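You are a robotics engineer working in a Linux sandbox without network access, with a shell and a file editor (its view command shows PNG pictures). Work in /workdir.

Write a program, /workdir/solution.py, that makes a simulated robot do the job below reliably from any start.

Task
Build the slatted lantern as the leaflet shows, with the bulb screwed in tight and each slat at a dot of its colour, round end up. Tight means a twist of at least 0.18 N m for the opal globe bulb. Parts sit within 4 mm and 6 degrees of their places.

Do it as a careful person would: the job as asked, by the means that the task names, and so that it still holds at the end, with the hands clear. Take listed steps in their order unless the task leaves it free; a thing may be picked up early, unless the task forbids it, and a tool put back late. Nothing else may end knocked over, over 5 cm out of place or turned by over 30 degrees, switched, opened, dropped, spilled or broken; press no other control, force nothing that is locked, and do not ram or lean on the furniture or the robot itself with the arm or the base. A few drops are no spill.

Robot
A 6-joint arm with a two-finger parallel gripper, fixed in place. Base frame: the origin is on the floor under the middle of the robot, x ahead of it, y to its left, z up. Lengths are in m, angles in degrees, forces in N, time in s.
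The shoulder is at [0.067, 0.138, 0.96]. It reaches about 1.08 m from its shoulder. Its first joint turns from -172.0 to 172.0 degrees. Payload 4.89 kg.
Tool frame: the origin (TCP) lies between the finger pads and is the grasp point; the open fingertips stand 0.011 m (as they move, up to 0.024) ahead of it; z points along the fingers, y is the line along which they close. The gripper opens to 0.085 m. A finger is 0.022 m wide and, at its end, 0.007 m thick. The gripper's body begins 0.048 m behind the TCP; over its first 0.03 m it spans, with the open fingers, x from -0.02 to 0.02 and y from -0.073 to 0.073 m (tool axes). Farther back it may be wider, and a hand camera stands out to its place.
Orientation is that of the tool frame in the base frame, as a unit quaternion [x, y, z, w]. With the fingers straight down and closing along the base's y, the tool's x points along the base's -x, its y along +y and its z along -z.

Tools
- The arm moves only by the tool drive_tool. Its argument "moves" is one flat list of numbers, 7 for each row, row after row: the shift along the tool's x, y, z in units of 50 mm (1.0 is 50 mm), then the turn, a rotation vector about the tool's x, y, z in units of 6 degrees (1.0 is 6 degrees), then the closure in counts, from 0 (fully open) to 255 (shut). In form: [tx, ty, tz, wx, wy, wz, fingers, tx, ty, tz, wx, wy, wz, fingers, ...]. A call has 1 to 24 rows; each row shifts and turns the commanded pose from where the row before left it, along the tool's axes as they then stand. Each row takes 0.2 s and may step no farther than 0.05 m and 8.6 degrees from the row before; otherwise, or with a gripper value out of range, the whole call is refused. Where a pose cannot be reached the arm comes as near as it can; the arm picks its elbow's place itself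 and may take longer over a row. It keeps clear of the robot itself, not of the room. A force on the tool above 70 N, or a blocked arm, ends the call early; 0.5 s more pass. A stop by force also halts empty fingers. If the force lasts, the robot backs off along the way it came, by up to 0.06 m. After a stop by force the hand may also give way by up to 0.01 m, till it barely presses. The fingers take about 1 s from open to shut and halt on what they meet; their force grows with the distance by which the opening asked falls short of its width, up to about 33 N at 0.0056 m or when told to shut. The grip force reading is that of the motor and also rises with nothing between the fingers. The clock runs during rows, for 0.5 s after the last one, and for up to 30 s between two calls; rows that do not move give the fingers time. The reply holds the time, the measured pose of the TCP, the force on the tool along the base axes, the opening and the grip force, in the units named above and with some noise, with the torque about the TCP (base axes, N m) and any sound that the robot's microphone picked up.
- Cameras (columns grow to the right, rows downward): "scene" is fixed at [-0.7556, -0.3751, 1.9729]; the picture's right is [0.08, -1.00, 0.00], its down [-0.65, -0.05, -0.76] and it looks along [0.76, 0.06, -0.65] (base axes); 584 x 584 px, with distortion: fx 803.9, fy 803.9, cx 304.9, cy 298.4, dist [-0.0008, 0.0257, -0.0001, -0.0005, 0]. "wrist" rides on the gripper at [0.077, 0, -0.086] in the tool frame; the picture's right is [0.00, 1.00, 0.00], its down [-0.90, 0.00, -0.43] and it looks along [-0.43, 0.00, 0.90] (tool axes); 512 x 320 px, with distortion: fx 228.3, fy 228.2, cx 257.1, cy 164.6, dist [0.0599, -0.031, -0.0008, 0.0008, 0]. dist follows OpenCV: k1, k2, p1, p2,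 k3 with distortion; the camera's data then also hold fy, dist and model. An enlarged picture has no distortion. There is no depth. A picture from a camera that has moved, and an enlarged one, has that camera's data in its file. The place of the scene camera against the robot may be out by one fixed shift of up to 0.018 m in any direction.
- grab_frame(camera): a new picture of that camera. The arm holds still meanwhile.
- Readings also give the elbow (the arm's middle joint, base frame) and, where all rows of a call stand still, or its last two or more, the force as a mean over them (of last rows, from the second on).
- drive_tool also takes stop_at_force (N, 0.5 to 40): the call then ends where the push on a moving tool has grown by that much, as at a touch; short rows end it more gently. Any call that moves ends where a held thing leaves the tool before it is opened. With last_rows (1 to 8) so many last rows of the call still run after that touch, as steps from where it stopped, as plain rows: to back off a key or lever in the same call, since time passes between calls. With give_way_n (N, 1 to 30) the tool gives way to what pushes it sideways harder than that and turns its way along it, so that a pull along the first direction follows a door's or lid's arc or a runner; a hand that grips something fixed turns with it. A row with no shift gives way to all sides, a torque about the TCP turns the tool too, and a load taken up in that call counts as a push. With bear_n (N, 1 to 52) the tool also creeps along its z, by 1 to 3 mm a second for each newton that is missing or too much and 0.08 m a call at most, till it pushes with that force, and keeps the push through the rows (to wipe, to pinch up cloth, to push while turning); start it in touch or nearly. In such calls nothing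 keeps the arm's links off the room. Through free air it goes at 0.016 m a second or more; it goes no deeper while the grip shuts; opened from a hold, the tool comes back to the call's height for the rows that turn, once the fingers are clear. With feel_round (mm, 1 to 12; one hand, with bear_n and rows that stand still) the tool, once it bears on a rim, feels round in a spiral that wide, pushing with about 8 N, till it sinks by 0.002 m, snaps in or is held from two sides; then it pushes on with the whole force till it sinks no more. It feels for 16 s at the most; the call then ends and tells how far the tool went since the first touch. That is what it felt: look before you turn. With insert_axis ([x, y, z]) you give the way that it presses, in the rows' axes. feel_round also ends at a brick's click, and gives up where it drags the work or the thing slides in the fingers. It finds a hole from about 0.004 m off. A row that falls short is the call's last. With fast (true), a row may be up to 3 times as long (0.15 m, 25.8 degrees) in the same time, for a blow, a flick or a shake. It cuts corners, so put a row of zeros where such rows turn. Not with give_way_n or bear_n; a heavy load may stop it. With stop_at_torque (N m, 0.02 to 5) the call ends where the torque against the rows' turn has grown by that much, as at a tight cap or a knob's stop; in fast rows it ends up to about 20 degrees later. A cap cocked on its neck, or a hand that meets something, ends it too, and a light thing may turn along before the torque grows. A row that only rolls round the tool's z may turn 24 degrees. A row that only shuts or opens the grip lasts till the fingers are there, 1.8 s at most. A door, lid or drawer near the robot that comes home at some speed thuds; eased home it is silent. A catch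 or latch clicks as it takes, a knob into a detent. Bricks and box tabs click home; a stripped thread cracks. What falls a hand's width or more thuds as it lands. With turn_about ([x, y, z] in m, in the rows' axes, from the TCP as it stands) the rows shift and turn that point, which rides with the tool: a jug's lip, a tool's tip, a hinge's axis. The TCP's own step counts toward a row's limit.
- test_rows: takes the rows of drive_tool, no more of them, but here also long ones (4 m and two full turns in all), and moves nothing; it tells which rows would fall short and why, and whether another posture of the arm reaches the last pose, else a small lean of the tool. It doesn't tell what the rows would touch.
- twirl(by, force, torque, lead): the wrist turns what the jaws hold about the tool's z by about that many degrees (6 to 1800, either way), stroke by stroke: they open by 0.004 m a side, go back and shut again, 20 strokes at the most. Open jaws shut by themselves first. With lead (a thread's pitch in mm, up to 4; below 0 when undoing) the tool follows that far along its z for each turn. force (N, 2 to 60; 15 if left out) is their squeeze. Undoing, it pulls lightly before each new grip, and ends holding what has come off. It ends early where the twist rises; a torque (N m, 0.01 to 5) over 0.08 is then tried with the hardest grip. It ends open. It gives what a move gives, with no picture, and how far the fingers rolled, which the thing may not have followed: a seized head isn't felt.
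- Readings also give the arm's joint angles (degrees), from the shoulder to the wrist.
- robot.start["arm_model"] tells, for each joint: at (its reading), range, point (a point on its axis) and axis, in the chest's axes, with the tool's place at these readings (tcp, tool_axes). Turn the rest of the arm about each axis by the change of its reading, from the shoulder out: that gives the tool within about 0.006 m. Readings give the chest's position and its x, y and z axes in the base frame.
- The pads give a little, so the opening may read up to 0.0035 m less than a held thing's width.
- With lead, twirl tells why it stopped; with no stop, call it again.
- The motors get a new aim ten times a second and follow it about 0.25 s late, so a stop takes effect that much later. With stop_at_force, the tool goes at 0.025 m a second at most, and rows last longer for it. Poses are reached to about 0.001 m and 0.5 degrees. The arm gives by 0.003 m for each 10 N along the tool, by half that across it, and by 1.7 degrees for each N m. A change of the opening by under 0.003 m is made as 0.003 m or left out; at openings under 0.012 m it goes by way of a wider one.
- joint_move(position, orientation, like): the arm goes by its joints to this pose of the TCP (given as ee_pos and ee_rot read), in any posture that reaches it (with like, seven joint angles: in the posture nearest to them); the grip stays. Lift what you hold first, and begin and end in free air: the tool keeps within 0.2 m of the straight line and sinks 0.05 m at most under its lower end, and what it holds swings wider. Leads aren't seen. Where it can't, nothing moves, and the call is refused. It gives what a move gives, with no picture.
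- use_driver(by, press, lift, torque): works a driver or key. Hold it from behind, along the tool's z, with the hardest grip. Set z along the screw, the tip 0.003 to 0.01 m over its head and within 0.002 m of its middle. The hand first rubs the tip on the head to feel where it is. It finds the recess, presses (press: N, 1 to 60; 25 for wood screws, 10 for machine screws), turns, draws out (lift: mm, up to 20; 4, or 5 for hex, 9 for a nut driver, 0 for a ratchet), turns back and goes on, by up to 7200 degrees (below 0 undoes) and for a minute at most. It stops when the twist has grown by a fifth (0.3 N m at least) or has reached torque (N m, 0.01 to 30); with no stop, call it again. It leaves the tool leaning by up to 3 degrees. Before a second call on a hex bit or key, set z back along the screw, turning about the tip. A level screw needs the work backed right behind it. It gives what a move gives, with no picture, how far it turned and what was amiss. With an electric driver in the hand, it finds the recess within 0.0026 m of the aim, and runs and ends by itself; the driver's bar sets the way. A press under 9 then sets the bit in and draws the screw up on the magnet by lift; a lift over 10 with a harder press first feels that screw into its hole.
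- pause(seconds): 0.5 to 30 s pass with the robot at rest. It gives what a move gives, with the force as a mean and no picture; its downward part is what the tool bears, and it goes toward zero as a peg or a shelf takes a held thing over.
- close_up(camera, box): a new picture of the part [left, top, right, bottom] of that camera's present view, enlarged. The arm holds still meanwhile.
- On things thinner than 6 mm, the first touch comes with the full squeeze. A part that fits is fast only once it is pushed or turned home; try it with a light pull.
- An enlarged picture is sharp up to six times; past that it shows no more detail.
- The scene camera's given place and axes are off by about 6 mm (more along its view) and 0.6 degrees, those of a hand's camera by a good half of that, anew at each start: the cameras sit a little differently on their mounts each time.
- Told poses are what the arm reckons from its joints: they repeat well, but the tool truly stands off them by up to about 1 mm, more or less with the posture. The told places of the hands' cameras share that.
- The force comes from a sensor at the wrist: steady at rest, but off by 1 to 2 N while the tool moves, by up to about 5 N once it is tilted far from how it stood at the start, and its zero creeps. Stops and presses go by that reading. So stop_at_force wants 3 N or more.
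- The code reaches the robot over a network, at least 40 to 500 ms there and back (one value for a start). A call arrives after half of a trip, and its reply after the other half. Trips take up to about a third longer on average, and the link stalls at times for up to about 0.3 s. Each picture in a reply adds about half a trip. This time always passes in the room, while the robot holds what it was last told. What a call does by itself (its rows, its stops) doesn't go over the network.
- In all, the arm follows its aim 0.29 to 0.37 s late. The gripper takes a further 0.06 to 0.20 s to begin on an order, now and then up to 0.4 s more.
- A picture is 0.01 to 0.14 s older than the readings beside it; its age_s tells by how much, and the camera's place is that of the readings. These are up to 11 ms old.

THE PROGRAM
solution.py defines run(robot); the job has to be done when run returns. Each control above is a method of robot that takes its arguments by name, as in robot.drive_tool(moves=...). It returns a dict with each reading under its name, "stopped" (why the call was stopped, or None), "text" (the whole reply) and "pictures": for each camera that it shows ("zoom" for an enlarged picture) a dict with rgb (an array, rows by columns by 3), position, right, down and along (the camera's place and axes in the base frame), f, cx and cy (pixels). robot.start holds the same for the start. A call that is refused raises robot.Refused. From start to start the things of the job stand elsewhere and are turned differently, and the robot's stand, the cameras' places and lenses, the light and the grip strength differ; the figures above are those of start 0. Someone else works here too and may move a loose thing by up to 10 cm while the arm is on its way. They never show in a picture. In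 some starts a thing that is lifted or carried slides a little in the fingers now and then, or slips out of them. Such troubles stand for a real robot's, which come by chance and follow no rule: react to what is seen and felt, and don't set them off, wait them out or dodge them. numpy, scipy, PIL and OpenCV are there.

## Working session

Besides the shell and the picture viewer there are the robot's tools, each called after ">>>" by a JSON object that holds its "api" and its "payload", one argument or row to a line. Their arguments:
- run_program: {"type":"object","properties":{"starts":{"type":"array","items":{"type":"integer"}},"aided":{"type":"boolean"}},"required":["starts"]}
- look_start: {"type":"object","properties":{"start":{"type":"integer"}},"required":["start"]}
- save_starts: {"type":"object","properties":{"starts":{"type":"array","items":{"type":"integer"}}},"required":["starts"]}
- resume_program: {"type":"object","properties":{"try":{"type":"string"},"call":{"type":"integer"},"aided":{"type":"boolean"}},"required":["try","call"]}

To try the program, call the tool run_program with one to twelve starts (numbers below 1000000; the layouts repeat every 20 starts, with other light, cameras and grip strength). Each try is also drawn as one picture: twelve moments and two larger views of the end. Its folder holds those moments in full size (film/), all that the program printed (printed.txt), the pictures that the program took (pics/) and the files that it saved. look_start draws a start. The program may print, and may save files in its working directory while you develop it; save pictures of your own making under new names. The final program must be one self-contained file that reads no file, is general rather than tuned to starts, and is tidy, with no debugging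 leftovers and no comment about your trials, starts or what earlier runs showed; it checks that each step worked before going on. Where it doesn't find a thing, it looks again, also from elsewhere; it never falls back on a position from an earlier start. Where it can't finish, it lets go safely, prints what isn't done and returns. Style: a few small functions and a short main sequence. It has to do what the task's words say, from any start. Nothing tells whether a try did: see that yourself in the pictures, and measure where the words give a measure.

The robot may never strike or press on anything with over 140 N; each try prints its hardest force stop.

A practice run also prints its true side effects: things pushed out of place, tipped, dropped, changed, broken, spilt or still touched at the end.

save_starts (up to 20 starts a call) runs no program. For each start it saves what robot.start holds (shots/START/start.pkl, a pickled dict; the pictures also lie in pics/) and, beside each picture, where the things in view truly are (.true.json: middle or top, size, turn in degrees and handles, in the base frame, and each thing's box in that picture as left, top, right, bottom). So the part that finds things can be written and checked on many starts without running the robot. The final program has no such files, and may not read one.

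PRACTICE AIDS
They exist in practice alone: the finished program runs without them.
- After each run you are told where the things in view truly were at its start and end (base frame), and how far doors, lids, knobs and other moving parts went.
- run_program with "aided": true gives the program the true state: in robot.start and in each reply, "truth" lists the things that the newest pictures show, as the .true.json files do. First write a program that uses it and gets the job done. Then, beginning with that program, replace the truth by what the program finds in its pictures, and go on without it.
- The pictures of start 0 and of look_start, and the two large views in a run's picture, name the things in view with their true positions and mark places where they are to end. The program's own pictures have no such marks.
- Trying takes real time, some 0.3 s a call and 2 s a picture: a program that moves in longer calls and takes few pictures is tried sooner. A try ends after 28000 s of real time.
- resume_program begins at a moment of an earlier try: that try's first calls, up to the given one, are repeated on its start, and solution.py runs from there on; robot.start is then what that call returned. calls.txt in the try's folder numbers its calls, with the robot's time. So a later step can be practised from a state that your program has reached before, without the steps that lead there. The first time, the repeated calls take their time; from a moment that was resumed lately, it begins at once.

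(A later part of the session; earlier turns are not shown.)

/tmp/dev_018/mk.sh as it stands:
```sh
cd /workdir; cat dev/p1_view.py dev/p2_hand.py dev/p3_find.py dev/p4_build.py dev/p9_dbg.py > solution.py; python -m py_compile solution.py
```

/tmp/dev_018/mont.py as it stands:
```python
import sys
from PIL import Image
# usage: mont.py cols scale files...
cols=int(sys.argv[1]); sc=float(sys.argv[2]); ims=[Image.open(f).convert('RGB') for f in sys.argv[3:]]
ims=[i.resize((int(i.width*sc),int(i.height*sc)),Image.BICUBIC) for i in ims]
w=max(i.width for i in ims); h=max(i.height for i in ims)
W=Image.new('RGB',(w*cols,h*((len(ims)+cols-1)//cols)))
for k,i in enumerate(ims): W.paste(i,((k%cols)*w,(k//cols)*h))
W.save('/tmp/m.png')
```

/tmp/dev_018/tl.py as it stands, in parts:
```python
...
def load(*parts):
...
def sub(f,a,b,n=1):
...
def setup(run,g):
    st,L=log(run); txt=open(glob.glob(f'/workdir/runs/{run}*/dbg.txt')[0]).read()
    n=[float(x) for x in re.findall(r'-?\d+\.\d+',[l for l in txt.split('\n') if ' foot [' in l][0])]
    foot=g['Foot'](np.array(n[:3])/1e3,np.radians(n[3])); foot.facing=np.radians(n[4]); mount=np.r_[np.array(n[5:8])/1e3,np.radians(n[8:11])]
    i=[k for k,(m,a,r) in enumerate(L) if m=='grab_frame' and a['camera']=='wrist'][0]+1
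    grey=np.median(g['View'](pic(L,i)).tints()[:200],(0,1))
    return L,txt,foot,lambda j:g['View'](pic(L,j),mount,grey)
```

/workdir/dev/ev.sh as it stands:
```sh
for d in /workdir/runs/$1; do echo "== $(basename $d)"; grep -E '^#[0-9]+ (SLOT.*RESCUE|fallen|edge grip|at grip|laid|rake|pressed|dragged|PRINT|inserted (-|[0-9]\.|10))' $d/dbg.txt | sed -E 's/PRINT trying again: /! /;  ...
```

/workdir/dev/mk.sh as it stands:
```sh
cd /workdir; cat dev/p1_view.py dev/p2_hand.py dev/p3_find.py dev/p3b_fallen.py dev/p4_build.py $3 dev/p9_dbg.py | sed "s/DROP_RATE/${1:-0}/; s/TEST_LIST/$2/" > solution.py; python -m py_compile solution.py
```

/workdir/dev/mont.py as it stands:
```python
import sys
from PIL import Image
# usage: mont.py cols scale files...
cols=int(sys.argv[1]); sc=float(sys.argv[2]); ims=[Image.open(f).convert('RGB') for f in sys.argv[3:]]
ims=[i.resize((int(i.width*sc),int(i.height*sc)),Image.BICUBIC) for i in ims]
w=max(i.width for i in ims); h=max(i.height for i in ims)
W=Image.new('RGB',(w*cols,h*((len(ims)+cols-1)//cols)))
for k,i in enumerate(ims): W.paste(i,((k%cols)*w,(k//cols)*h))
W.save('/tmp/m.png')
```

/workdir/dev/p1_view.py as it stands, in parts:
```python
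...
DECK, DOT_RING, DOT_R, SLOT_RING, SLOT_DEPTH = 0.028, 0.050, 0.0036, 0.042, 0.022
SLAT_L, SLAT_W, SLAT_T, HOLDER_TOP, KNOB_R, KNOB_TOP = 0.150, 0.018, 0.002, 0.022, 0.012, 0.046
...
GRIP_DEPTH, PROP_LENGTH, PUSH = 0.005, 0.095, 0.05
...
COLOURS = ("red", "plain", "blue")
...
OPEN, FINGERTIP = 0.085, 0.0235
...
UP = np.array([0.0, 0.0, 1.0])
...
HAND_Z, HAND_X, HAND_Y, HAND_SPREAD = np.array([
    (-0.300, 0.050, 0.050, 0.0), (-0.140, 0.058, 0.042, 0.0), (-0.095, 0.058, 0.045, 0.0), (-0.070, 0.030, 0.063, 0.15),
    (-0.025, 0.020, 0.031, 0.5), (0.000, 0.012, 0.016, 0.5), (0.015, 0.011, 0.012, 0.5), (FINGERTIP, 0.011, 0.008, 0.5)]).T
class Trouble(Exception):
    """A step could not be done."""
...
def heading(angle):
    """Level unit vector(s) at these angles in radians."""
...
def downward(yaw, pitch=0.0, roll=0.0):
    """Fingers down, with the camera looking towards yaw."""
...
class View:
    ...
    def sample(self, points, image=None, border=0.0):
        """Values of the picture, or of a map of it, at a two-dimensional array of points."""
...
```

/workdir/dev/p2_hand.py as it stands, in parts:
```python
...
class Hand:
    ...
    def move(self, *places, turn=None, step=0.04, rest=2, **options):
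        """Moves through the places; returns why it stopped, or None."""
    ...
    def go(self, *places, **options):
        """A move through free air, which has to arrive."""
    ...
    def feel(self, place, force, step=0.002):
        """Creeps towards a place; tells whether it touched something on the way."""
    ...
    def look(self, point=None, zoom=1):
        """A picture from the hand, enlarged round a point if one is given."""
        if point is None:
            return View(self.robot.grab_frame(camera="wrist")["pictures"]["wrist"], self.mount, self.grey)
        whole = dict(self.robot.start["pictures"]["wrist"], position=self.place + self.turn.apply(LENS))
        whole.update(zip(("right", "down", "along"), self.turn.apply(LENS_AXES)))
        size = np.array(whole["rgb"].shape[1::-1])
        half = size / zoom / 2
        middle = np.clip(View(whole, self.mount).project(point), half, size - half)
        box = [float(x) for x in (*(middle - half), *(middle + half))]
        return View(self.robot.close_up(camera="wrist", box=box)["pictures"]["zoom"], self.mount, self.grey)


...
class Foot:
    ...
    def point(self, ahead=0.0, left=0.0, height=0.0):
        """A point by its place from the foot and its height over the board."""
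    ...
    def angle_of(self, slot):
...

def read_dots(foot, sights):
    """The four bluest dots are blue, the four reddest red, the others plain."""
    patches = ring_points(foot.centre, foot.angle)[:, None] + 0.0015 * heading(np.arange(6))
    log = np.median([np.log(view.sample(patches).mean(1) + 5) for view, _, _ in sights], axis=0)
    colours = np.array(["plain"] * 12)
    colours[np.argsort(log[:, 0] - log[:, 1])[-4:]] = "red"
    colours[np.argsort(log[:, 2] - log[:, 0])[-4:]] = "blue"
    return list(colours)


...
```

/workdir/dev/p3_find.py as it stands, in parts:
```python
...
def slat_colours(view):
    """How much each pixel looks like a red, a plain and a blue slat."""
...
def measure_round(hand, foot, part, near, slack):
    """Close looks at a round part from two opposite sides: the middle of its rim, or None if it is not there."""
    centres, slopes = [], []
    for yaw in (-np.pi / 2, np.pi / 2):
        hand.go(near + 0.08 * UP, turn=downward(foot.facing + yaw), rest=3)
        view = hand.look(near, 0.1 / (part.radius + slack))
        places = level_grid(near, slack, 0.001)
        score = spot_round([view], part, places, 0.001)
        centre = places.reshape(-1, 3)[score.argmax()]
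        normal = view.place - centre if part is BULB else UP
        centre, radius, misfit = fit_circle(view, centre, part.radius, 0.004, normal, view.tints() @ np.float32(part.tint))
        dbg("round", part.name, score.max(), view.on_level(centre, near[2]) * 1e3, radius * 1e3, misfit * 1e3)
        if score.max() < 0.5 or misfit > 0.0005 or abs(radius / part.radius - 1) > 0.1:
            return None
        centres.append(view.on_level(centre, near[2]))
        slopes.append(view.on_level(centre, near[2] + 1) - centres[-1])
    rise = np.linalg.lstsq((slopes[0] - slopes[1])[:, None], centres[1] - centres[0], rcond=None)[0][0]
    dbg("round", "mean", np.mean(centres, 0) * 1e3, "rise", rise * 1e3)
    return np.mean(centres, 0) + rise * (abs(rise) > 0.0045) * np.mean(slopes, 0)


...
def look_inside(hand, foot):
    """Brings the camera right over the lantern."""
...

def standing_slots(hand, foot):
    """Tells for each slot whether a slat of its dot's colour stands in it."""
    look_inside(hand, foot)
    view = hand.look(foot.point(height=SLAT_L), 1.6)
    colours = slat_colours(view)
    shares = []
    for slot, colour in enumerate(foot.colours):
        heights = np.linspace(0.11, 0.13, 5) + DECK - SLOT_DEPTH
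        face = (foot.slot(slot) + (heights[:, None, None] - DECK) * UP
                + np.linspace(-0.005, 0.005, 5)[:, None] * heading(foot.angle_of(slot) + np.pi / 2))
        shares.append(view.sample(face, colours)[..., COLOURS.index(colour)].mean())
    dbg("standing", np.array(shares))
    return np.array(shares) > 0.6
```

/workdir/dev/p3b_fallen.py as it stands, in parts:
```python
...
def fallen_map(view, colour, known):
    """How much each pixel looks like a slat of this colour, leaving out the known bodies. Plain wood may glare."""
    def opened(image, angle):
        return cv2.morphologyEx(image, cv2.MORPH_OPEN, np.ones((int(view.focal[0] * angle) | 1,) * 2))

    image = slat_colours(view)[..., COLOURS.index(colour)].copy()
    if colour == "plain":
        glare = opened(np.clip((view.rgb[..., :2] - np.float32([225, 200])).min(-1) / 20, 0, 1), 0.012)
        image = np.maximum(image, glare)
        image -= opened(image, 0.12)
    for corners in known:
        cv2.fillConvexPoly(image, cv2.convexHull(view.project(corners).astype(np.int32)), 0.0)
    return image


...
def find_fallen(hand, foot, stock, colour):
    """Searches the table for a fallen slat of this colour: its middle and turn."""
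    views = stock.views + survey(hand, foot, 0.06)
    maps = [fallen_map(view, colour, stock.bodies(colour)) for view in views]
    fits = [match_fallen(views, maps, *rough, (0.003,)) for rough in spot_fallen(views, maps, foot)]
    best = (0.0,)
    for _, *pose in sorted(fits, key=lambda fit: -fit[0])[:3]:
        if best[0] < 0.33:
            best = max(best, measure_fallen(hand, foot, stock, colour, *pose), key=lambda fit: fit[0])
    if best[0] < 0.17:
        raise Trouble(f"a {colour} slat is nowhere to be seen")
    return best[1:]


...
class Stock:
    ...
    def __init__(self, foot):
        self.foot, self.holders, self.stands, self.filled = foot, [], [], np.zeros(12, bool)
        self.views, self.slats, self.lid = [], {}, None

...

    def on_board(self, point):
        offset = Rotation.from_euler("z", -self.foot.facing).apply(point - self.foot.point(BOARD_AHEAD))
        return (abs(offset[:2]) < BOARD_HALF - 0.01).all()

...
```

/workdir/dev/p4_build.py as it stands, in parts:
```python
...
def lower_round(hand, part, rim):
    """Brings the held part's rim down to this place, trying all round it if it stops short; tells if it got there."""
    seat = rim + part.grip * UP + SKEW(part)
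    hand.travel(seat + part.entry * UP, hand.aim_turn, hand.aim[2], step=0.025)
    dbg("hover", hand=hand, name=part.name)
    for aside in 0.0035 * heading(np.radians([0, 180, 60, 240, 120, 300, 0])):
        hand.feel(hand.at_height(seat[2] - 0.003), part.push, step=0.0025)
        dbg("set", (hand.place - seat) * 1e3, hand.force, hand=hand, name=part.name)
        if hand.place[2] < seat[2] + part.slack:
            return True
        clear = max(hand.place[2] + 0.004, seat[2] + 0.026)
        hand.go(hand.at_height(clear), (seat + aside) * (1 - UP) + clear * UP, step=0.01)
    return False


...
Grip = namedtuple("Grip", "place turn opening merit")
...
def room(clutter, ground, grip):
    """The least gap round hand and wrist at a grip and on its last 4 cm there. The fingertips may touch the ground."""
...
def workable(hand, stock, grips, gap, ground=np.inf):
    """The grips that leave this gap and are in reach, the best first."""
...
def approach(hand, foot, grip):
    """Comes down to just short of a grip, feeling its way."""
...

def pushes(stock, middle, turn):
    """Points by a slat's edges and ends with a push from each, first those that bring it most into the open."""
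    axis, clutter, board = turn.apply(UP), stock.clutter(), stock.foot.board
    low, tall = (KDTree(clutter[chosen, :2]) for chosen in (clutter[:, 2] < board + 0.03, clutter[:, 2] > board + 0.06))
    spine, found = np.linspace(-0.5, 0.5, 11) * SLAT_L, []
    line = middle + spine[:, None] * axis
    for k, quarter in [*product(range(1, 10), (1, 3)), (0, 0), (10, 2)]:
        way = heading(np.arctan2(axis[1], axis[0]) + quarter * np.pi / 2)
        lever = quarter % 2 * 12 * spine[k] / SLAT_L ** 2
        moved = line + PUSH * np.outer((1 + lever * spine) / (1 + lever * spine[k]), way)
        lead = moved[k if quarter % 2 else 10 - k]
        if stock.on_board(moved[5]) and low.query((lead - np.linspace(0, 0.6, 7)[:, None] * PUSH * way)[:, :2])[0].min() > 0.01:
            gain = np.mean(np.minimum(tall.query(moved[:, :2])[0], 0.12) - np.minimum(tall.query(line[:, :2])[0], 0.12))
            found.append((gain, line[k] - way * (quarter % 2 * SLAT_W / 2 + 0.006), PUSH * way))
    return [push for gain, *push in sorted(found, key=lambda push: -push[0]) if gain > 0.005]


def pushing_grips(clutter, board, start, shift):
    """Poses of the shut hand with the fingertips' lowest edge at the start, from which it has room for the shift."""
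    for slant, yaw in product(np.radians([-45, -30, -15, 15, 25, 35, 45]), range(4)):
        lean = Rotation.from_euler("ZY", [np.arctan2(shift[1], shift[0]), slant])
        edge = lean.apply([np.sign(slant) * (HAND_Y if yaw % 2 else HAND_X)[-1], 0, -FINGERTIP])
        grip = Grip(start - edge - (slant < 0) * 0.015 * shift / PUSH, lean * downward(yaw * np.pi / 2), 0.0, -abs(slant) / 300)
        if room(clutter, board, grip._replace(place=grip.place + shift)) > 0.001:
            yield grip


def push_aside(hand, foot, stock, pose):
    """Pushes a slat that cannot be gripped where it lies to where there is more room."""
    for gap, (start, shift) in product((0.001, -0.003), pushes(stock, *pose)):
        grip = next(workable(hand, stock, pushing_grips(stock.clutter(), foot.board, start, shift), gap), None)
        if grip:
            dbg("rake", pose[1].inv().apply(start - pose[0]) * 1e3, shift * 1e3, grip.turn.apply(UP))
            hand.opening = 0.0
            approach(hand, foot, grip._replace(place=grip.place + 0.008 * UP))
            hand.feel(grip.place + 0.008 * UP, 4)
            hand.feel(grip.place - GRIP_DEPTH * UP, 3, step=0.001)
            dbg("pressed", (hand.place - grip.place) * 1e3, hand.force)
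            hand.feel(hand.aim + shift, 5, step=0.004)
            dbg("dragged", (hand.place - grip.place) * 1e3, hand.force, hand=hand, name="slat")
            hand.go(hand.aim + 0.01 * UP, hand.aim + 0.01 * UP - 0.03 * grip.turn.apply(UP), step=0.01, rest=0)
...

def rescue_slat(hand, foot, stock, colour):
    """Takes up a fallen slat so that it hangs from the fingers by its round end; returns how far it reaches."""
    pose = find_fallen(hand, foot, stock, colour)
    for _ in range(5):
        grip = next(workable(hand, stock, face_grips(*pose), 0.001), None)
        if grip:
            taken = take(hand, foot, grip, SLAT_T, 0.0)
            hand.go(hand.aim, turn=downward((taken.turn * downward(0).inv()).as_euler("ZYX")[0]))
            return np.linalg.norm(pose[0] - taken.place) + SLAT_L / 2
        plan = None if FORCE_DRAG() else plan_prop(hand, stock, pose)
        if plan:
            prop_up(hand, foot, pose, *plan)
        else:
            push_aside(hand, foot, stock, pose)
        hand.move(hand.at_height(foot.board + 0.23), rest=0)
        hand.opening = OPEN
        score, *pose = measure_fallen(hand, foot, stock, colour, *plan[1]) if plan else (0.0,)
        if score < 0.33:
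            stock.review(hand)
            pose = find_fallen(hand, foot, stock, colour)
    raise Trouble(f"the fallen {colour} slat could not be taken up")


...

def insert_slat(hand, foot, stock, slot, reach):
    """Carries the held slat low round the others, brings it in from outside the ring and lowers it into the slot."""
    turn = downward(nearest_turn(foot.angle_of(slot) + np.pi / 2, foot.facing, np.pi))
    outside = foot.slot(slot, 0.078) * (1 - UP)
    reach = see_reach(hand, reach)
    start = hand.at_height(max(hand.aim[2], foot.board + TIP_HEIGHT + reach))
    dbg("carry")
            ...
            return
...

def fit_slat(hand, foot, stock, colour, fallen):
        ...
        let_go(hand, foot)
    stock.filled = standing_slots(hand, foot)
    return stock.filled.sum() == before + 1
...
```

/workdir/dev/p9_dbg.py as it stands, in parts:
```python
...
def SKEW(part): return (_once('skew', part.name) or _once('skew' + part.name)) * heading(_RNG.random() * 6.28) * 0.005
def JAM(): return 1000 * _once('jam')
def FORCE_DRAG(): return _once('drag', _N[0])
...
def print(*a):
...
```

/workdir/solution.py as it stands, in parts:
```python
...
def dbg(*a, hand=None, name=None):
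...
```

```bash
cd /workdir/dev; cat > /tmp/e.py <<'EOF'
from tl import *
s=open('/workdir/dev/p4_build.py').read()
a,b=s.index('def pushes('),s.index('def rescue_slat(')
s=s[:a]+'''def pushes(stock, middle, turn):
    """Points by a slat's edges and ends with a push from each, first those that bring it most into the open."""
    axis, clutter, board = turn.apply(UP), stock.clutter(), stock.foot.board
    low, tall = (KDTree(clutter[chosen, :2]) for chosen in (clutter[:, 2] < board + 0.03, clutter[:, 2] > board + 0.06))
    spine, found = np.linspace(-0.068, 0.068, 11), []
    line = middle + spine[:, None] * axis
    for k, quarter in [*product(range(11), (1, 3)), (0, 0), (10, 2)]:
        way = heading(np.arctan2(axis[1], axis[0]) + quarter * np.pi / 2)
        lever = quarter % 2 * 12 * spine[k] / SLAT_L ** 2
        moved = line + PUSH * np.outer((1 + lever * spine) / (1 + lever * spine[k]), way)
        track = moved[k if quarter % 2 else 10 - k] - np.linspace(0, 0.6 * PUSH, 7)[:, None] * way
        gain = np.mean(np.minimum(tall.query(moved[:, :2])[0], 0.12) - np.minimum(tall.query(line[:, :2])[0], 0.12))
        if gain > 0.003 and stock.on_board(moved[5], 0.025) and low.query(track[:, :2])[0].min() > 0.01:
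            found.append((gain, line[k] - 0.015 * way, PUSH * way))
    return [push for _, *push in sorted(found, key=lambda push: -push[0])]


def pushing_grips(clutter, board, start, shift):
    """Poses of the shut hand with a fingertip's corner at the start, from which it has room for the shift."""
    for slant, side, yaw in product(np.radians([10, 20, 30, 45]), np.radians([-25, 0, 25]), range(4)):
        turn = Rotation.from_euler("ZYX", [np.arctan2(shift[1], shift[0]), slant, side]) * downward(yaw * np.pi / 2)
        corners = turn.apply([[x * HAND_X[-1], y * HAND_Y[-1], FINGERTIP] for x in (-1, 1) for y in (-1, 1)])
        grip = Grip(start - corners[corners[:, 2].argmin()], turn, 0.0, -(slant + abs(side) + yaw % 2) / 300)
        if room(clutter, board, grip._replace(place=grip.place + shift)) > 0.001:
            yield grip


def push(hand, foot, grip, shift):
    """Sets the shut fingertips down beside a slat and pushes it; tells whether they got down far enough for that."""
    hand.opening = 0.0
    approach(hand, foot, grip._replace(place=grip.place + 0.008 * UP))
    touched = hand.feel(grip.place + 0.008 * UP, 4) or hand.feel(grip.place - GRIP_DEPTH * UP, 3, step=0.001)
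    beside = hand.place[2] < grip.place[2] + 0.002
    dbg("pressed", (hand.place - grip.place) * 1e3, hand.force)
    if beside:
        hand.move(hand.aim + 0.001 * touched * UP)
        hand.feel(hand.aim + shift, 8, step=0.004)
        dbg("dragged", (hand.place - grip.place) * 1e3, hand.force, hand=hand, name="slat")
    hand.go(hand.aim + 0.01 * UP, hand.aim + 0.01 * UP - 0.03 * grip.turn.apply(UP), step=0.01, rest=0)
    return beside


def push_aside(hand, foot, stock, pose):
    """Pushes a slat that cannot be gripped where it lies to where there is more room."""
    for gap, (start, shift) in product((0.001, -0.003), pushes(stock, *pose)):
        grip = next(workable(hand, stock, pushing_grips(stock.clutter(), foot.board, start, shift), gap), None)
        dbg("rake", pose[1].inv().apply(start - pose[0]) * 1e3, shift * 1e3, grip.turn.apply(UP)) if grip else 0
        if grip and push(hand, foot, grip, shift):
            return
    raise Trouble("there is no room to take up the fallen slat")


'''+s[b:]
open('/workdir/dev/p4_build.py','w').write(s)
sub('p3b_fallen','def on_board(self, point):','def on_board(self, point, margin=0.01):')
sub('p3b_fallen','BOARD_HALF - 0.01)','BOARD_HALF - margin)')
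EOF
/tmp/py /tmp/e.py; /tmp/py /tmp/d2.py | grep -E ' (280|408|1532|578|246|465|943) '
cat > /tmp/s.py <<'EOF'
from tl import *
g=load('p1_view','p2_hand','p3_find'); g['dbg']=lambda *a,**k:None
globals().update({k:g[k] for k in 'UP DECK SLOT_DEPTH heading COLOURS'.split()})
R=[]
for run in ['029_start7','029_start5','026_start2','026_start6','026_start0','026_start3','022_start3','022_start6','029_start18']:
    L,txt,foot,view=setup(run,g)
    fl=[l for l in txt.split('\n') if ' foot [' in l]; n=[float(x) for x in re.findall(r'-?\d+\.\d+',fl[-1])]; foot.centre=np.array(n[:3])/1e3; foot.angle=np.radians(n[3])
    i0=[k for k,(m,a,r) in enumerate(L) if m=='close_up'][1:8]
    foot.colours=g['read_dots'](foot,[(view(k+1),0,0) for k in i0])
    for l in txt.split('\n'):
        if ' standing ' in l:
            i=int(l.split()[0][1:]); v=view(i); C=g['slat_colours'](v); old=np.array(l.split('[')[1][:-1].split(),float)
            for slot,c in enumerate(foot.colours):
                h=np.linspace(0.07,0.14,15)+DECK-SLOT_DEPTH
                face=foot.slot(slot)+(h[:,None,None]-DECK)*UP+np.linspace(-0.005,0.005,5)[:,None]*heading(foot.angle_of(slot)+np.pi/2)
                R.append((run,i,slot,c,old[slot],v.sample(face,C)[...,COLOURS.index(c)]))
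pickle.dump(R,open('/tmp/st.pkl','wb'))
for c in COLOURS:
    A=np.array([r[5].mean(1) for r in R if r[3]==c and r[4]>.6]); print(c,len(A),'min',A.min(0),'\n   p2',np.percentile(A,2,0))
for r in R:
    if .15<r[4]<.9: print(r[:5],r[5].mean(1))
EOF
/tmp/py /tmp/s.py | head -40
```

```text
022_start6 465 u -40 v 94 z 3 7 #0 at u -30 v 83 shift (-33 37) lean (-0.47 0.52) room 6 0.4s
026_start2 280 u -50 v -35 z 2 11 #7 at u -31 v -73 shift (-49 -5) lean (-0.34 -0.04) room 12 4.0s
026_start2 943 u -8 v 92 z 6 6 #0 at u -1 v 73 shift (-44 23) lean (-0.44 0.23) room 1 0.5s
029_start17 408 u 72 v -85 z 16 8 #0 at u 57 v -85 shift (49 0) lean (0.50 0.00) room 7 0.5s
029_start18 1532 u -54 v 52 z 8 12 #0 at u -39 v 54 shift (-49 -8) lean (-0.70 -0.12) room 2 0.6s
029_start5 578 u 65 v -129 z 6 10 #5 at u 50 v -88 shift (49 0) lean (0.50 0.01) room 3 2.8s
029_start7 246 u -24 v 44 z 10 8 #5 at u -43 v -22 shift (-43 23) lean (-0.76 -0.07) room 3 2.7s
029_start7 465 u 64 v -82 z 19 7 #0 at u 49 v -82 shift (49 0) lean (0.71 -0.00) room 7 0.4s
red 587 min [0.   0.   0.   0.   0.09 0.18 0.27 0.43 0.53 0.63 0.7  0.76 0.7  0.59 0.05] 
   p2 [0.4  0.73 0.89 0.94 0.98 0.99 1.   1.   1.   1.   1.   1.   1.   1.   0.65]
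plain 348 min [0.35 0.44 0.4  0.22 0.04 0.01 0.   0.   0.11 0.51 0.74 0.78 0.41 0.   0.  ] 
   p2 [1.   1.   1.   1.   1.   1.   1.   1.   1.   1.   1.   1.   1.   1.   0.97]
blue 127 min [0.02 0.25 0.59 0.62 0.6  0.55 0.54 0.65 0.78 0.95 1.   1.   1.   1.   0.98] 
   p2 [0.08 0.33 0.61 0.67 0.63 0.62 0.63 0.69 0.84 0.98 1.   1.   1.   1.   1.  ]
('029_start7', 162, 4, np.str_('red'), np.float64(0.68)) [0.   0.   0.   0.   0.1  0.18 0.27 0.43 0.53 0.63 0.7  0.76 0.77 0.71 0.65]
('029_start7', 187, 4, np.str_('red'), np.float64(0.68)) [0.   0.   0.   0.   0.09 0.19 0.28 0.45 0.57 0.63 0.72 0.77 0.7  0.64 0.58]
('029_start7', 214, 4, np.str_('red'), np.float64(0.58)) [0.   0.   0.   0.02 0.16 0.21 0.32 0.45 0.55 0.52 0.64 0.63 0.55 0.48 0.4 ]
('029_start7', 1313, 10, np.str_('red'), np.float64(0.16)) [0.54 0.5  0.43 0.29 0.12 0.18 0.18 0.2  0.2  0.19 0.2  0.18 0.01 0.   0.  ]
('029_start7', 1606, 10, np.str_('red'), np.float64(0.2)) [0.53 0.52 0.45 0.35 0.18 0.08 0.09 0.19 0.2  0.2  0.2  0.2  0.2  0.09 0.  ]
('029_start7', 1645, 10, np.str_('red'), np.float64(0.2)) [0.56 0.53 0.46 0.33 0.15 0.11 0.2  0.21 0.22 0.2  0.2  0.2  0.19 0.   0.  ]
('029_start7', 1928, 10, np.str_('red'), np.float64(0.39)) [0.5  0.46 0.39 0.25 0.12 0.22 0.23 0.36 0.4  0.4  0.4  0.39 0.34 0.22 0.16]
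('029_start7', 1969, 10, np.str_('red'), np.float64(0.39)) [0.54 0.52 0.45 0.32 0.17 0.2  0.23 0.28 0.36 0.4  0.4  0.4  0.4  0.28 0.16]
('029_start7', 2252, 10, np.str_('red'), np.float64(0.51)) [0.53 0.5  0.41 0.27 0.07 0.03 0.14 0.25 0.4  0.44 0.54 0.6  0.59 0.59 0.52]
('029_start7', 2289, 10, np.str_('red'), np.float64(0.48)) [0.54 0.54 0.46 0.33 0.13 0.08 0.37 0.41 0.4  0.4  0.44 0.59 0.6  0.6  0.59]
('029_start5', 502, 8, np.str_('plain'), np.float64(0.61)) [0.35 0.44 0.4  0.22 0.04 0.01 0.   0.   0.11 0.51 0.74 0.78 0.91 0.98 0.94]
('029_start5', 529, 8, np.str_('plain'), np.float64(0.6)) [0.42 0.45 0.48 0.21 0.04 0.04 0.   0.   0.16 0.49 0.79 0.76 0.81 0.98 0.95]
('029_start5', 546, 8, np.str_('plain'), np.float64(0.56)) [0.28 0.36 0.38 0.24 0.08 0.02 0.   0.   0.03 0.46 0.72 0.74 0.85 0.89 0.78]
('026_start2', 223, 4, np.str_('red'), np.float64(0.6)) [0.   0.   0.   0.01 0.04 0.05 0.05 0.04 0.04 0.11 0.86 1.   1.   1.   1.  ]
('026_start2', 248, 4, np.str_('red'), np.float64(0.53)) [0.   0.   0.   0.   0.02 0.06 0.05 0.04 0.03 0.04 0.56 1.   1.   1.   1.  ]
('026_start2', 295, 4, np.str_('red'), np.float64(0.56)) [0.   0.   0.   0.   0.02 0.04 0.03 0.03 0.03 0.07 0.7  1.   1.   1.   1.  ]
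('026_start2', 344, 4, np.str_('red'), np.float64(0.57)) [0.   0.   0.   0.   0.03 0.05 0.03 0.03 0.03 0.07 0.71 1.   1.   1.   1.  ]
('026_start2', 391, 4, np.str_('red'), np.float64(0.55)) [0.   0.   0.   0.   0.03 0.05 0.04 0.04 0.04 0.06 0.64 1.   1.   1.   1.  ]
('022_start6', 502, 2, np.str_('plain'), np.float64(0.89)) [1.   1.   1.   1.   1.   1.   1.   1.   1.   1.   1.   1.   0.44 0.   0.  ]
('022_start6', 570, 2, np.str_('plain'), np.float64(0.89)) [1.   1.   1.   1.   1.   1.   1.   1.   1.   1.   1.   1.   0.41 0.   0.  ]
('029_start18', 1475, 5, np.str_('plain'), np.float64(0.16)) [0.   0.   0.   0.   0.   0.01 0.14 0.05 0.2  0.19 0.06 0.16 0.2  0.01 0.  ]
```

```bash
cd /workdir/dev; sed -i 's/np.linspace(0.07,0.14,15)/np.linspace(0.085,0.125,9)/; s/np.linspace(-0.005,0.005,5)/np.linspace(-0.007,0.007,5)/' /tmp/s.py; python - <<'EOF'
s=open('/tmp/s.py').read()
s=s[:s.index('for c in COLOURS:')]+'''
m=lambda r:min(r[5].mean(0).min(),r[5].mean(1).min())
print('high',sorted((round(float(m(r)),2),r[0],r[1],r[2],str(r[3])) for r in R if r[4]>.8)[:14])
print('low',sorted((round(float(m(r)),2),r[0],r[1],r[2],str(r[3])) for r in R if r[4]<=.8)[-5:])
'''
open('/tmp/s.py','w').write(s)
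EOF
/tmp/py /tmp/s.py
```

```text
high [(0.05, '029_start18', 3489, 6, 'blue'), (0.07, '029_start18', 3489, 3, 'blue'), (0.08, '029_start18', 3313, 3, 'blue'), (0.09, '029_start18', 3342, 6, 'blue'), (0.1, '029_start18', 3313, 6, 'blue'), (0.11, '029_start18', 3342, 3, 'blue'), (0.19, '029_start18', 3489, 5, 'plain'), (0.21, '029_start18', 3342, 5, 'plain'), (0.23, '029_start7', 2796, 11, 'plain'), (0.25, '029_start7', 2769, 11, 'plain'), (0.29, '029_start7', 2823, 11, 'plain'), (0.37, '026_start3', 377, 3, 'blue'), (0.37, '026_start3', 402, 3, 'blue'), (0.39, '029_start18', 3489, 4, 'red')]
low [(0.01, '029_start7', 1969, 10, 'red'), (0.01, '029_start7', 2289, 10, 'red'), (0.02, '029_start7', 162, 4, 'red'), (0.02, '029_start7', 187, 4, 'red'), (0.03, '029_start7', 214, 4, 'red')]
```

```bash
cd /workdir/dev; sed -i 's/np.linspace(-0.007,0.007,5)/np.linspace(-0.012,0.012,25)/' /tmp/s.py; python - <<'EOF'
s=open('/tmp/s.py').read()
s=s[:s.index('m=lambda')]+'''
for name,m in (('min',lambda r:r[5].sum(1).min()),('median',lambda r:np.median(r[5].sum(1))),('max',lambda r:r[5].sum(1).max())):
  print(name,'high',sorted((round(float(m(r)),1),r[0][:11],r[1],str(r[3])) for r in R if r[4]>.8)[:6], np.percentile([m(r) for r in R if r[4]>.8],[1,5,50]))
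  print(name,'low',sorted((round(float(m(r)),1),r[0][:11],r[1],str(r[3])) for r in R if r[4]<=.8)[-3:])
'''
open('/tmp/s.py','w').write(s)
EOF
/tmp/py /tmp/s.py
```

```text
min high [(8.3, '026_start3', 348, 'blue'), (8.3, '026_start3', 377, 'blue'), (8.9, '022_start3', 966, 'blue'), (9.0, '026_start3', 402, 'blue'), (9.4, '029_start18', 2969, 'blue'), (9.8, '022_start3', 991, 'blue')] [11.64 13.55 18.22]
min low [(7.7, '029_start7', 1645, 'red'), (7.8, '029_start7', 727, 'red'), (7.9, '029_start7', 1313, 'red')]
median high [(9.6, '026_start3', 377, 'blue'), (10.0, '026_start3', 348, 'blue'), (10.3, '022_start3', 966, 'blue'), (10.4, '026_start3', 402, 'blue'), (11.0, '029_start18', 2969, 'blue'), (11.2, '029_start18', 3066, 'blue')] [13.22 15.54 18.89]
median low [(10.6, '029_start7', 187, 'red'), (10.7, '029_start7', 162, 'red'), (11.1, '029_start7', 2289, 'red')]
max high [(16.2, '026_start3', 377, 'blue'), (16.4, '026_start3', 348, 'blue'), (16.4, '026_start3', 402, 'blue'), (16.5, '022_start3', 991, 'blue'), (16.6, '022_start3', 966, 'blue'), (16.7, '022_start3', 935, 'blue')] [16.79 17.18 19.71]
max low [(24.7, '026_start2', 344, 'red'), (24.8, '026_start2', 295, 'red'), (25.0, '026_start2', 223, 'red')]
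```

```bash
cd /workdir/dev; cat > /tmp/e.py <<'EOF'
from tl import *
s=open('/workdir/dev/p3_find.py').read()
s=s[:s.index('def standing_slots(')]+'''def standing_slots(hand, foot, expected):
    """Tells for each slot whether a slat of its dot's colour stands in it. Unless one is expected there, the colour
    also has to end at the slat's top, as it would not for one that lies behind the slot."""
    look_inside(hand, foot)
    view = hand.look(foot.point(height=SLAT_L), 1.6)
    colours = slat_colours(view)
    heights = np.r_[np.linspace(0.085, 0.125, 9), SLAT_L + 0.012] - SLOT_DEPTH
    shares = np.zeros((12, len(heights)))
    for slot, colour in enumerate(foot.colours):
        across = np.linspace(-0.005, 0.005, 5)[:, None] * heading(foot.angle_of(slot) + np.pi / 2)
        face = foot.slot(slot) + heights[:, None, None] * UP + across
        shares[slot] = view.sample(face, colours)[..., COLOURS.index(colour)].mean(1)
    dbg("standing", shares[:, :-1].min(1), shares[:, -1])
    return (shares[:, :-1].min(1) > 0.35) & (expected | (shares[:, -1] < 0.5))
'''
open('/workdir/dev/p3_find.py','w').write(s)
sub('p4_build','''        insert_slat(hand, foot, stock, slot, reach)
    except''','''        insert_slat(hand, foot, stock, slot, reach)
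        stock.filled[slot] = True
    except''')
sub('p4_build','standing_slots(hand, foot)','standing_slots(hand, foot, stock.filled)')
sub('p3_find','return np.mean(centres, 0) + rise * (abs(rise) > 0.0045) * np.mean(slopes, 0)','return np.mean(centres, 0) + rise * (abs(rise) > 0.006) * np.mean(slopes, 0)')
EOF
/tmp/py /tmp/e.py; cd ..; sh dev/mk.sh 0 "" dev/x_resume.py; grep -E 'round|located|carry|hover|set |PRINT|TEST|LOST' runs/029_start17/dbg.txt | grep -A40 'located lid' | cut -c1-190 | head -50
```

```text
#2217 located lid 0.98
#2221 round lid 0.99 [378.18 -483.82 774.68] 49.66 0.09
#2224 round lid 1.00 [379.14 -483.24 774.68] 49.68 0.12
#2224 round mean [378.66 -483.53 774.68] rise 1.16
#2229 TEST fall lid
#2229 carry lid
#2230 STOP TEST drop carry row 5: the held thing left the too
#2230 PRINT trying again: the hand did not arrive (TEST drop carry row 5: the held thing left the tool)
#2230 LOST | w 0.0 p [282.30 -339.50 836.90] TRUE lantern lid inhand [-58.50 -16.70 51.32] tilt 7 yaw -136.0
#2236 round lid 0.35 [572.09 -215.65 916.68] 49.47 2.39
#2248 located lid 0.87
#2252 round lid 0.95 [306.65 -393.94 774.68] 52.23 0.51
#2252 PRINT trying again: the lid is not to be seen
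#2252 LOST | w 85.3 p [306.80 -394.20 854.70] TRUE lantern lid inhand [4.57 3.44 68.67] tilt 7 yaw -136.0
#2258 round lid 0.34 [571.98 -218.76 916.68] 48.94 1.24
#2270 located lid 0.87
#2274 round lid 0.95 [306.48 -393.76 774.68] 52.36 0.51
#2274 PRINT trying again: the lid is not to be seen
#2274 LOST | w 85.3 p [306.50 -393.40 854.30] TRUE lantern lid inhand [4.30 3.66 68.29] tilt 7 yaw -136.0
#2280 round lid 0.34 [568.98 -216.57 916.68] 49.75 1.97
#2292 located lid 0.87
#2296 round lid 0.95 [307.62 -396.23 774.68] 51.65 1.02
#2296 PRINT trying again: the lid is not to be seen
#2296 LOST | w 85.3 p [307.20 -393.60 854.50] TRUE lantern lid inhand [3.87 2.84 68.50] tilt 7 yaw -136.0
#2302 round lid 0.34 [570.88 -214.15 916.68] 49.14 1.39
#2314 located lid 0.86
#2318 round lid 0.95 [306.14 -394.93 774.68] 51.51 0.59
#2318 PRINT trying again: the lid is not to be seen
#2318 LOST | w 85.3 p [307.10 -393.40 854.30] TRUE lantern lid inhand [3.63 3.12 68.31] tilt 7 yaw -136.0
#2324 round lid 0.34 [564.11 -218.28 916.68] 47.46 1.90
#2324 PRINT not done: lid (the lid is not in its place)
```

>>> {"api": "resume_program", "payload": {
  "try": "029_start7",
  "call": 226,
  "aided": true
}}

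```text
start 7: the program ran to its end; ended at 949 s after 297 calls; force stops 0; side effects: none; picture: runs/033_start7/film.png
truly, at the start (base frame, m): diffuser tube middle [0.272, -0.455, 0.809], turned -135.0 degrees; red slat middle [0.687, -0.188, 0.834], turned -45.0 degrees; plain slat middle [0.387, -0.375, 0.834], turned -45.0 degrees; blue slat middle [0.657, -0.218, 0.834], turned -45.0 degrees; red slat middle [0.417, -0.345, 0.834], turned -45.0 degrees; plain slat middle [0.357, -0.405, 0.834], turned -45.0 degrees; blue slat middle [0.717, -0.159, 0.834], turned -45.0 degrees; red slat middle [0.601, -0.162, 0.834], turned -45.0 degrees; plain slat middle [0.414, -0.461, 0.834], turned -45.0 degrees; blue slat middle [0.473, -0.402, 0.834], turned -45.0 degrees; red slat middle [0.444, -0.432, 0.834], turned -45.0 degrees; plain slat middle [0.63, -0.132, 0.834], turned -45.0 degrees; blue slat middle [0.66, -0.102, 0.834], turned -45.0 degrees; lantern lid middle [0.379, -0.553, 0.782], turned -135.0 degrees; opal globe bulb middle [0.748, -0.063, 0.791], turned -135.0 degrees; lantern foot middle [0.554, -0.3, 0.791], turned -135.0 degrees
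truly, at the end (base frame, m): diffuser tube middle [0.555, -0.301, 0.835], turned -151.0 degrees; red slat middle [0.583, -0.269, 0.84], turned -44.0 degrees; plain slat middle [0.387, -0.376, 0.834], turned -45.0 degrees; blue slat middle [0.657, -0.219, 0.834], turned -45.0 degrees; red slat middle [0.525, -0.33, 0.84], turned -43.0 degrees; plain slat middle [0.357, -0.405, 0.834], turned -45.0 degrees; blue slat middle [0.716, -0.159, 0.834], turned -45.0 degrees; red slat middle [0.524, -0.271, 0.84], turned 46.0 degrees; plain slat middle [0.414, -0.462, 0.834], turned -45.0 degrees; blue slat middle [0.473, -0.402, 0.834], turned -45.0 degrees; red slat middle [0.443, -0.432, 0.834], turned -45.0 degrees; plain slat middle [0.63, -0.132, 0.834], turned -45.0 degrees; blue slat middle [0.66, -0.103, 0.834], turned -45.0 degrees; lantern lid middle [0.379, -0.553, 0.782], turned -135.0 degrees; opal globe bulb middle [0.555, -0.299, 0.835], turned 52.0 degrees; lantern foot middle [0.554, -0.3, 0.791], turned -133.0 degrees
RESCUED
```

>>> {"api": "resume_program", "payload": {
  "try": "029_start7",
  "call": 445,
  "aided": true
}}

```text
start 7: the program ran to its end; ended at 1165 s after 193 calls; force stops 0; side effects: none; picture: runs/034_start7/film.png
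truly, at the start (base frame, m): diffuser tube middle [0.272, -0.455, 0.809], turned -135.0 degrees; red slat middle [0.687, -0.188, 0.834], turned -45.0 degrees; plain slat middle [0.387, -0.375, 0.834], turned -45.0 degrees; blue slat middle [0.657, -0.218, 0.834], turned -45.0 degrees; red slat middle [0.417, -0.345, 0.834], turned -45.0 degrees; plain slat middle [0.357, -0.405, 0.834], turned -45.0 degrees; blue slat middle [0.717, -0.159, 0.834], turned -45.0 degrees; red slat middle [0.601, -0.162, 0.834], turned -45.0 degrees; plain slat middle [0.414, -0.461, 0.834], turned -45.0 degrees; blue slat middle [0.473, -0.402, 0.834], turned -45.0 degrees; red slat middle [0.444, -0.432, 0.834], turned -45.0 degrees; plain slat middle [0.63, -0.132, 0.834], turned -45.0 degrees; blue slat middle [0.66, -0.102, 0.834], turned -45.0 degrees; lantern lid middle [0.379, -0.553, 0.782], turned -135.0 degrees; opal globe bulb middle [0.748, -0.063, 0.791], turned -135.0 degrees; lantern foot middle [0.554, -0.3, 0.791], turned -135.0 degrees
truly, at the end (base frame, m): diffuser tube middle [0.555, -0.301, 0.835], turned -151.0 degrees; red slat middle [0.583, -0.269, 0.84], turned -44.0 degrees; plain slat middle [0.387, -0.376, 0.834], turned -45.0 degrees; blue slat middle [0.657, -0.219, 0.834], turned -45.0 degrees; red slat middle [0.527, -0.329, 0.84], turned -43.0 degrees; plain slat middle [0.357, -0.405, 0.834], turned -45.0 degrees; blue slat middle [0.716, -0.159, 0.834], turned -45.0 degrees; red slat middle [0.394, -0.479, 0.768], turned 87.0 degrees; plain slat middle [0.414, -0.462, 0.834], turned -45.0 degrees; blue slat middle [0.473, -0.402, 0.834], turned -45.0 degrees; red slat middle [0.584, -0.328, 0.84], turned 47.0 degrees; plain slat middle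 [0.63, -0.132, 0.834], turned -45.0 degrees; blue slat middle [0.66, -0.103, 0.834], turned -45.0 degrees; lantern lid middle [0.379, -0.553, 0.782], turned -135.0 degrees; opal globe bulb middle [0.555, -0.299, 0.835], turned 52.0 degrees; lantern foot middle [0.554, -0.3, 0.791], turned -133.0 degrees
```

>>> {"api": "resume_program", "payload": {
  "try": "029_start5",
  "call": 558,
  "aided": true
}}

```text
start 5: the program ran to its end; ended at 1362 s after 164 calls; force stops 0; side effects: none; picture: runs/035_start5/film.png
truly, at the start (base frame, m): diffuser tube middle [0.342, -0.597, 0.809], turned -135.0 degrees; red slat middle [0.758, -0.33, 0.834], turned -45.0 degrees; plain slat middle [0.458, -0.517, 0.834], turned -45.0 degrees; blue slat middle [0.728, -0.36, 0.834], turned -45.0 degrees; red slat middle [0.487, -0.487, 0.834], turned -45.0 degrees; plain slat middle [0.428, -0.546, 0.834], turned -45.0 degrees; blue slat middle [0.787, -0.3, 0.834], turned -45.0 degrees; red slat middle [0.671, -0.303, 0.834], turned -45.0 degrees; plain slat middle [0.485, -0.603, 0.834], turned -45.0 degrees; blue slat middle [0.544, -0.544, 0.834], turned -45.0 degrees; red slat middle [0.514, -0.573, 0.834], turned -45.0 degrees; plain slat middle [0.701, -0.273, 0.834], turned -45.0 degrees; blue slat middle [0.731, -0.244, 0.834], turned -45.0 degrees; lantern lid middle [0.45, -0.694, 0.782], turned -135.0 degrees; opal globe bulb middle [0.819, -0.205, 0.791], turned -135.0 degrees; lantern foot middle [0.625, -0.441, 0.791], turned -135.0 degrees
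truly, at the end (base frame, m): diffuser tube middle [0.625, -0.442, 0.835], turned -161.0 degrees; red slat middle [0.655, -0.47, 0.84], turned -133.0 degrees; plain slat middle [0.584, -0.431, 0.84], turned -103.0 degrees; blue slat middle [0.727, -0.36, 0.834], turned -44.0 degrees; red slat middle [0.594, -0.412, 0.84], turned -133.0 degrees; plain slat middle [0.666, -0.451, 0.84], turned -104.0 degrees; blue slat middle [0.787, -0.301, 0.834], turned -45.0 degrees; red slat middle [0.654, -0.411, 0.84], turned -44.0 degrees; plain slat middle [0.562, -0.562, 0.763], turned -44.0 degrees; blue slat middle [0.544, -0.544, 0.834], turned -45.0 degrees; red slat middle [0.596, -0.472, 0.84], turned -43.0 degrees; plain slat middle [0.635, -0.4, 0.84], turned -13.0 degrees; blue slat middle [0.73, -0.244, 0.834], turned -45.0 degrees; lantern lid middle [0.45, -0.694, 0.782], turned -135.0 degrees; opal globe bulb middle [0.625, -0.441, 0.835], turned 52.0 degrees; lantern foot middle [0.625, -0.441, 0.791], turned -134.0 degrees
```

```bash
cd /workdir; sh dev/ev.sh '03[345]*' 110 | sed 's/ true.*//'
```

```text
== 033_start7
#13 SLOT 4 red RESCUE
#33 fallen red 0.6 [551.3 -234.3 768.9] tilt 86.5 way -163.5
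#40 rake [15.0 -0.0 68.0] [-14.1 47.9 0.0] [0.5 -0.5 -0.6]
#46 pressed [-0.6 0.4 -4.7] [-0.7 0.3 -1.7]
#48 dragged [-15.6 47.6 -4.0] [-0.4 0.7 -1.0]
#83 fallen red 0.4 [552.1 -232.9 769.1] tilt 89.7 way 176.0
#91 edge grip [-0.0 19.4 68.8] tilt 44.7 way 225.0
#96 at grip [-0.2 0.1 -1.3] [0.0 1.0 -1.0]
#105 laid [-0.6 -0.4 -0.1] [0.3 0.7 0.2]
#117 fallen red 0.7 [407.3 -553.6 796.6] tilt 61.7 way -179.4
#123 at grip [0.1 0.0 -1.4] [-0.4 1.3 -1.4]
#130 ! (stopped in row 11; the commanded pose is now the measured one)
#148 SLOT 4 red RESCUE
#168 fallen red 0.2 [475.8 -428.7 765.8] tilt 90.0 way -19.2
#176 fallen red 0.2 [476.2 -428.9 766.4] tilt 90.0 way -19.1
#184 fallen red 0.2 [475.7 -428.5 766.1] tilt 90.3 way -19.2
#191 rake [0.0 -15.0 27.2] [-16.3 -47.2 0.0] [-0.2 0.5 -0.7]
#197 pressed [-0.8 -0.6 -4.5] [0.6 -0.2 1.5]
#199 dragged [-17.0 -47.6 -4.5] [0.5 1.0 0.5]
#235 fallen red 0.5 [474.6 -431.4 761.2] tilt 89.9 way -34.7
#243 edge grip [0.0 20.8 52.2] tilt 29.9 way -119.9
#249 at grip [0.7 -0.6 -3.1] [0.7 0.0 4.2]
#258 laid [-0.3 -0.3 -2.0] [0.0 -0.4 0.9]
#270 fallen red 0.7 [409.1 -545.4 795.9] tilt 62.0 way -164.9
#276 at grip [-0.2 -0.5 -0.4] [0.1 1.6 -1.6]
#297 PRINT RESCUED
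== 034_start7
#13 SLOT 10 red RESCUE
#33 fallen red 0.3 [492.5 -362.0 766.2] tilt 87.7 way 99.1
#40 rake [15.0 -0.0 -68.0] [49.3 7.9 0.0] [-0.5 0.3 -0.7]
#46 pressed [-0.6 0.0 -4.7] [-0.4 -0.6 1.4]
#48 dragged [48.6 8.3 -4.7] [-0.3 -0.6 1.4]
#83 fallen red 0.3 [504.8 -360.5 768.5] tilt 85.3 way 106.8
#91 fallen red 0.3 [504.7 -360.5 768.4] tilt 85.3 way 106.8
#102 edge grip [-0.0 20.8 -57.7] tilt 24.6 way -119.9
#107 at grip [-0.8 -0.3 -1.6] [1.0 1.0 1.5]
#116 laid [-0.4 -0.8 -0.1] [-0.3 -1.0 1.4]
#128 fallen red 0.7 [407.5 -548.2 796.5] tilt 62.0 way -164.2
#134 at grip [-0.7 0.4 -1.2] [-0.2 1.3 -2.1]
#167 SLOT 4 red RESCUE
#187 fallen red 0.1 [394.3 -475.0 762.5] tilt 90.2 way -4.0
#187 ! a red slat is nowhere to be seen
== 035_start5
#13 SLOT 8 plain RESCUE
#33 fallen plain 0.6 [562.4 -562.5 764.6] tilt 87.6 way 45.6
#47 rake [15.0 0.0 -27.2] [35.7 -34.9 0.0] [0.1 0.4 -0.8]
#53 pressed [0.8 -1.4 -0.8] [-1.4 0.6 2.4]
#55 dragged [36.0 -36.0 0.0] [-2.8 0.2 2.1]
#90 fallen plain 0.6 [562.3 -562.7 764.0] tilt 87.8 way 45.6
#104 rake [15.0 -0.0 40.8] [35.7 -34.9 0.0] [-0.3 0.3 -0.8]
#105 ! (out of reach)
#123 SLOT 8 plain RESCUE
#143 fallen plain 0.6 [562.5 -562.9 763.8] tilt 87.7 way 45.6
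#157 rake [15.0 -0.0 -27.2] [35.7 -34.9 0.0] [-0.0 0.6 -0.7]
#158 ! (out of reach)
```

```bash
cd /workdir/dev; cat > /tmp/a.py <<'EOF'
from tl import *
R,W=[],[]
for d in sorted(glob.glob('/workdir/runs/0[23]*')):
    if int(d.split('/')[-1][:3])<26 or '029_start1' == d.split('/')[-1]: continue
    try: txt=open(d+'/dbg.txt').read()
    except: continue
    for m in re.finditer(r'#(\d+) fallen (\w+) (\S+) \[(.*?)\] tilt (\S+) way (\S+) true (.*)',txt):
        T=eval(m[7]); mid=np.array(m[4].split(),float)/1e3
        e=min([np.linalg.norm(mid-c) for c,_ in T],default=1)
        (R if e<.009 else W).append((float(m[3]),d.split('/')[-1],int(m[1]),m[2],round(e*1e3)))
print(len(R),[r[0] for r in sorted(R)[:40]]); print(len(W),[r[0] for r in sorted(W)[::-1][:70]]); print(sorted(W)[::-1][:14])
EOF
/tmp/py /tmp/a.py
```

```text
211 [0.12, 0.14, 0.14, 0.15, 0.15, 0.16, 0.19, 0.24, 0.24, 0.24, 0.31, 0.32, 0.33, 0.33, 0.34, 0.34, 0.34, 0.35, 0.35, 0.35, 0.35, 0.35, 0.36, 0.36, 0.37, 0.37, 0.38, 0.38, 0.39, 0.39, 0.4, 0.4, 0.4, 0.4, 0.41, 0.41, 0.42, 0.42, 0.42, 0.42]
25 [0.21, 0.16, 0.16, 0.15, 0.15, 0.15, 0.15, 0.14, 0.14, 0.11, 0.09, 0.07, 0.06, 0.06, 0.04, 0.04, 0.04, 0.03, 0.02, 0.02, 0.02, 0.01, 0.01, 0.0, 0.0]
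[(0.21, '026_start5', 355, 'plain', 156), (0.16, '029_start7', 3052, 'blue', 9), (0.16, '029_start7', 2898, 'blue', 10), (0.15, '029_start7', 3006, 'blue', 29), (0.15, '029_start7', 2952, 'blue', 15), (0.15, '029_start7', 2944, 'blue', 12), (0.15, '029_start7', 2936, 'blue', 11), (0.14, '029_start7', 3060, 'blue', 30), (0.14, '029_start7', 3044, 'blue', 17), (0.11, '026_start5', 302, 'plain', 11), (0.09, '029_start17', 1889, 'plain', 296), (0.07, '029_start17', 1010, 'plain', 275), (0.06, '031_start17', 184, 'plain', 312), (0.06, '029_start17', 1940, 'plain', 553)]
```

```bash
cd /workdir/dev; cat > /tmp/e.py <<'EOF'
from tl import *
sub('p3b_fallen','if best[0] < 0.17:','if best[0] < 0.1:')
sub('p3b_fallen','self.views, self.slats, self.lid = [], {}, None','self.views, self.slats, self.lid, self.pushed = [], {}, None, []')
sub('p3_find','misfit > 0.0005 or','misfit > 0.0002 + part.radius / 50 or')
sub('p4_build','''    touched = hand.feel(grip.place + 0.008 * UP, 4) or hand.feel(grip.place - GRIP_DEPTH * UP, 3, step=0.001)
''','''    if not hand.feel(grip.place + 0.008 * UP, 4):
        hand.feel(grip.place - GRIP_DEPTH * UP, 3, step=0.001)
''')
sub('p4_build','''        hand.move(hand.aim + 0.001 * touched * UP)
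''','')
sub('p4_build','''    """Pushes a slat that cannot be gripped where it lies to where there is more room."""
    for gap, (start, shift) in product((0.001, -0.003), pushes(stock, *pose)):
        grip = next(workable(hand, stock, pushing_grips(stock.clutter(), foot.board, start, shift), gap), None)
        dbg("rake", pose[1].inv().apply(start - pose[0]) * 1e3, shift * 1e3, grip.turn.apply(UP)) if grip else 0
        if grip and push(hand, foot, grip, shift):
            return
''','''    """Pushes a slat that cannot be gripped where it lies to where there is more room, never twice from one point."""
    for gap, (start, shift) in product((0.001, -0.003), pushes(stock, *pose)):
        if all(np.linalg.norm(start - before) > 0.004 for before in stock.pushed):
            grip = next(workable(hand, stock, pushing_grips(stock.clutter(), foot.board, start, shift), gap), None)
            if grip:
                dbg("rake", pose[1].inv().apply(start - pose[0]) * 1e3, shift * 1e3, grip.turn.apply(UP))
                stock.pushed.append(start)
                if push(hand, foot, grip, shift):
                    return
''')
sub('p4_build',' + SKEW(part)','')
sub('p4_build',' + JAM()','')
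sub('p4_build','None if FORCE_DRAG() else ','')
EOF
/tmp/py /tmp/e.py; cd ..; sh dev/mk.sh 0 ""
```

```text
(no output)
```

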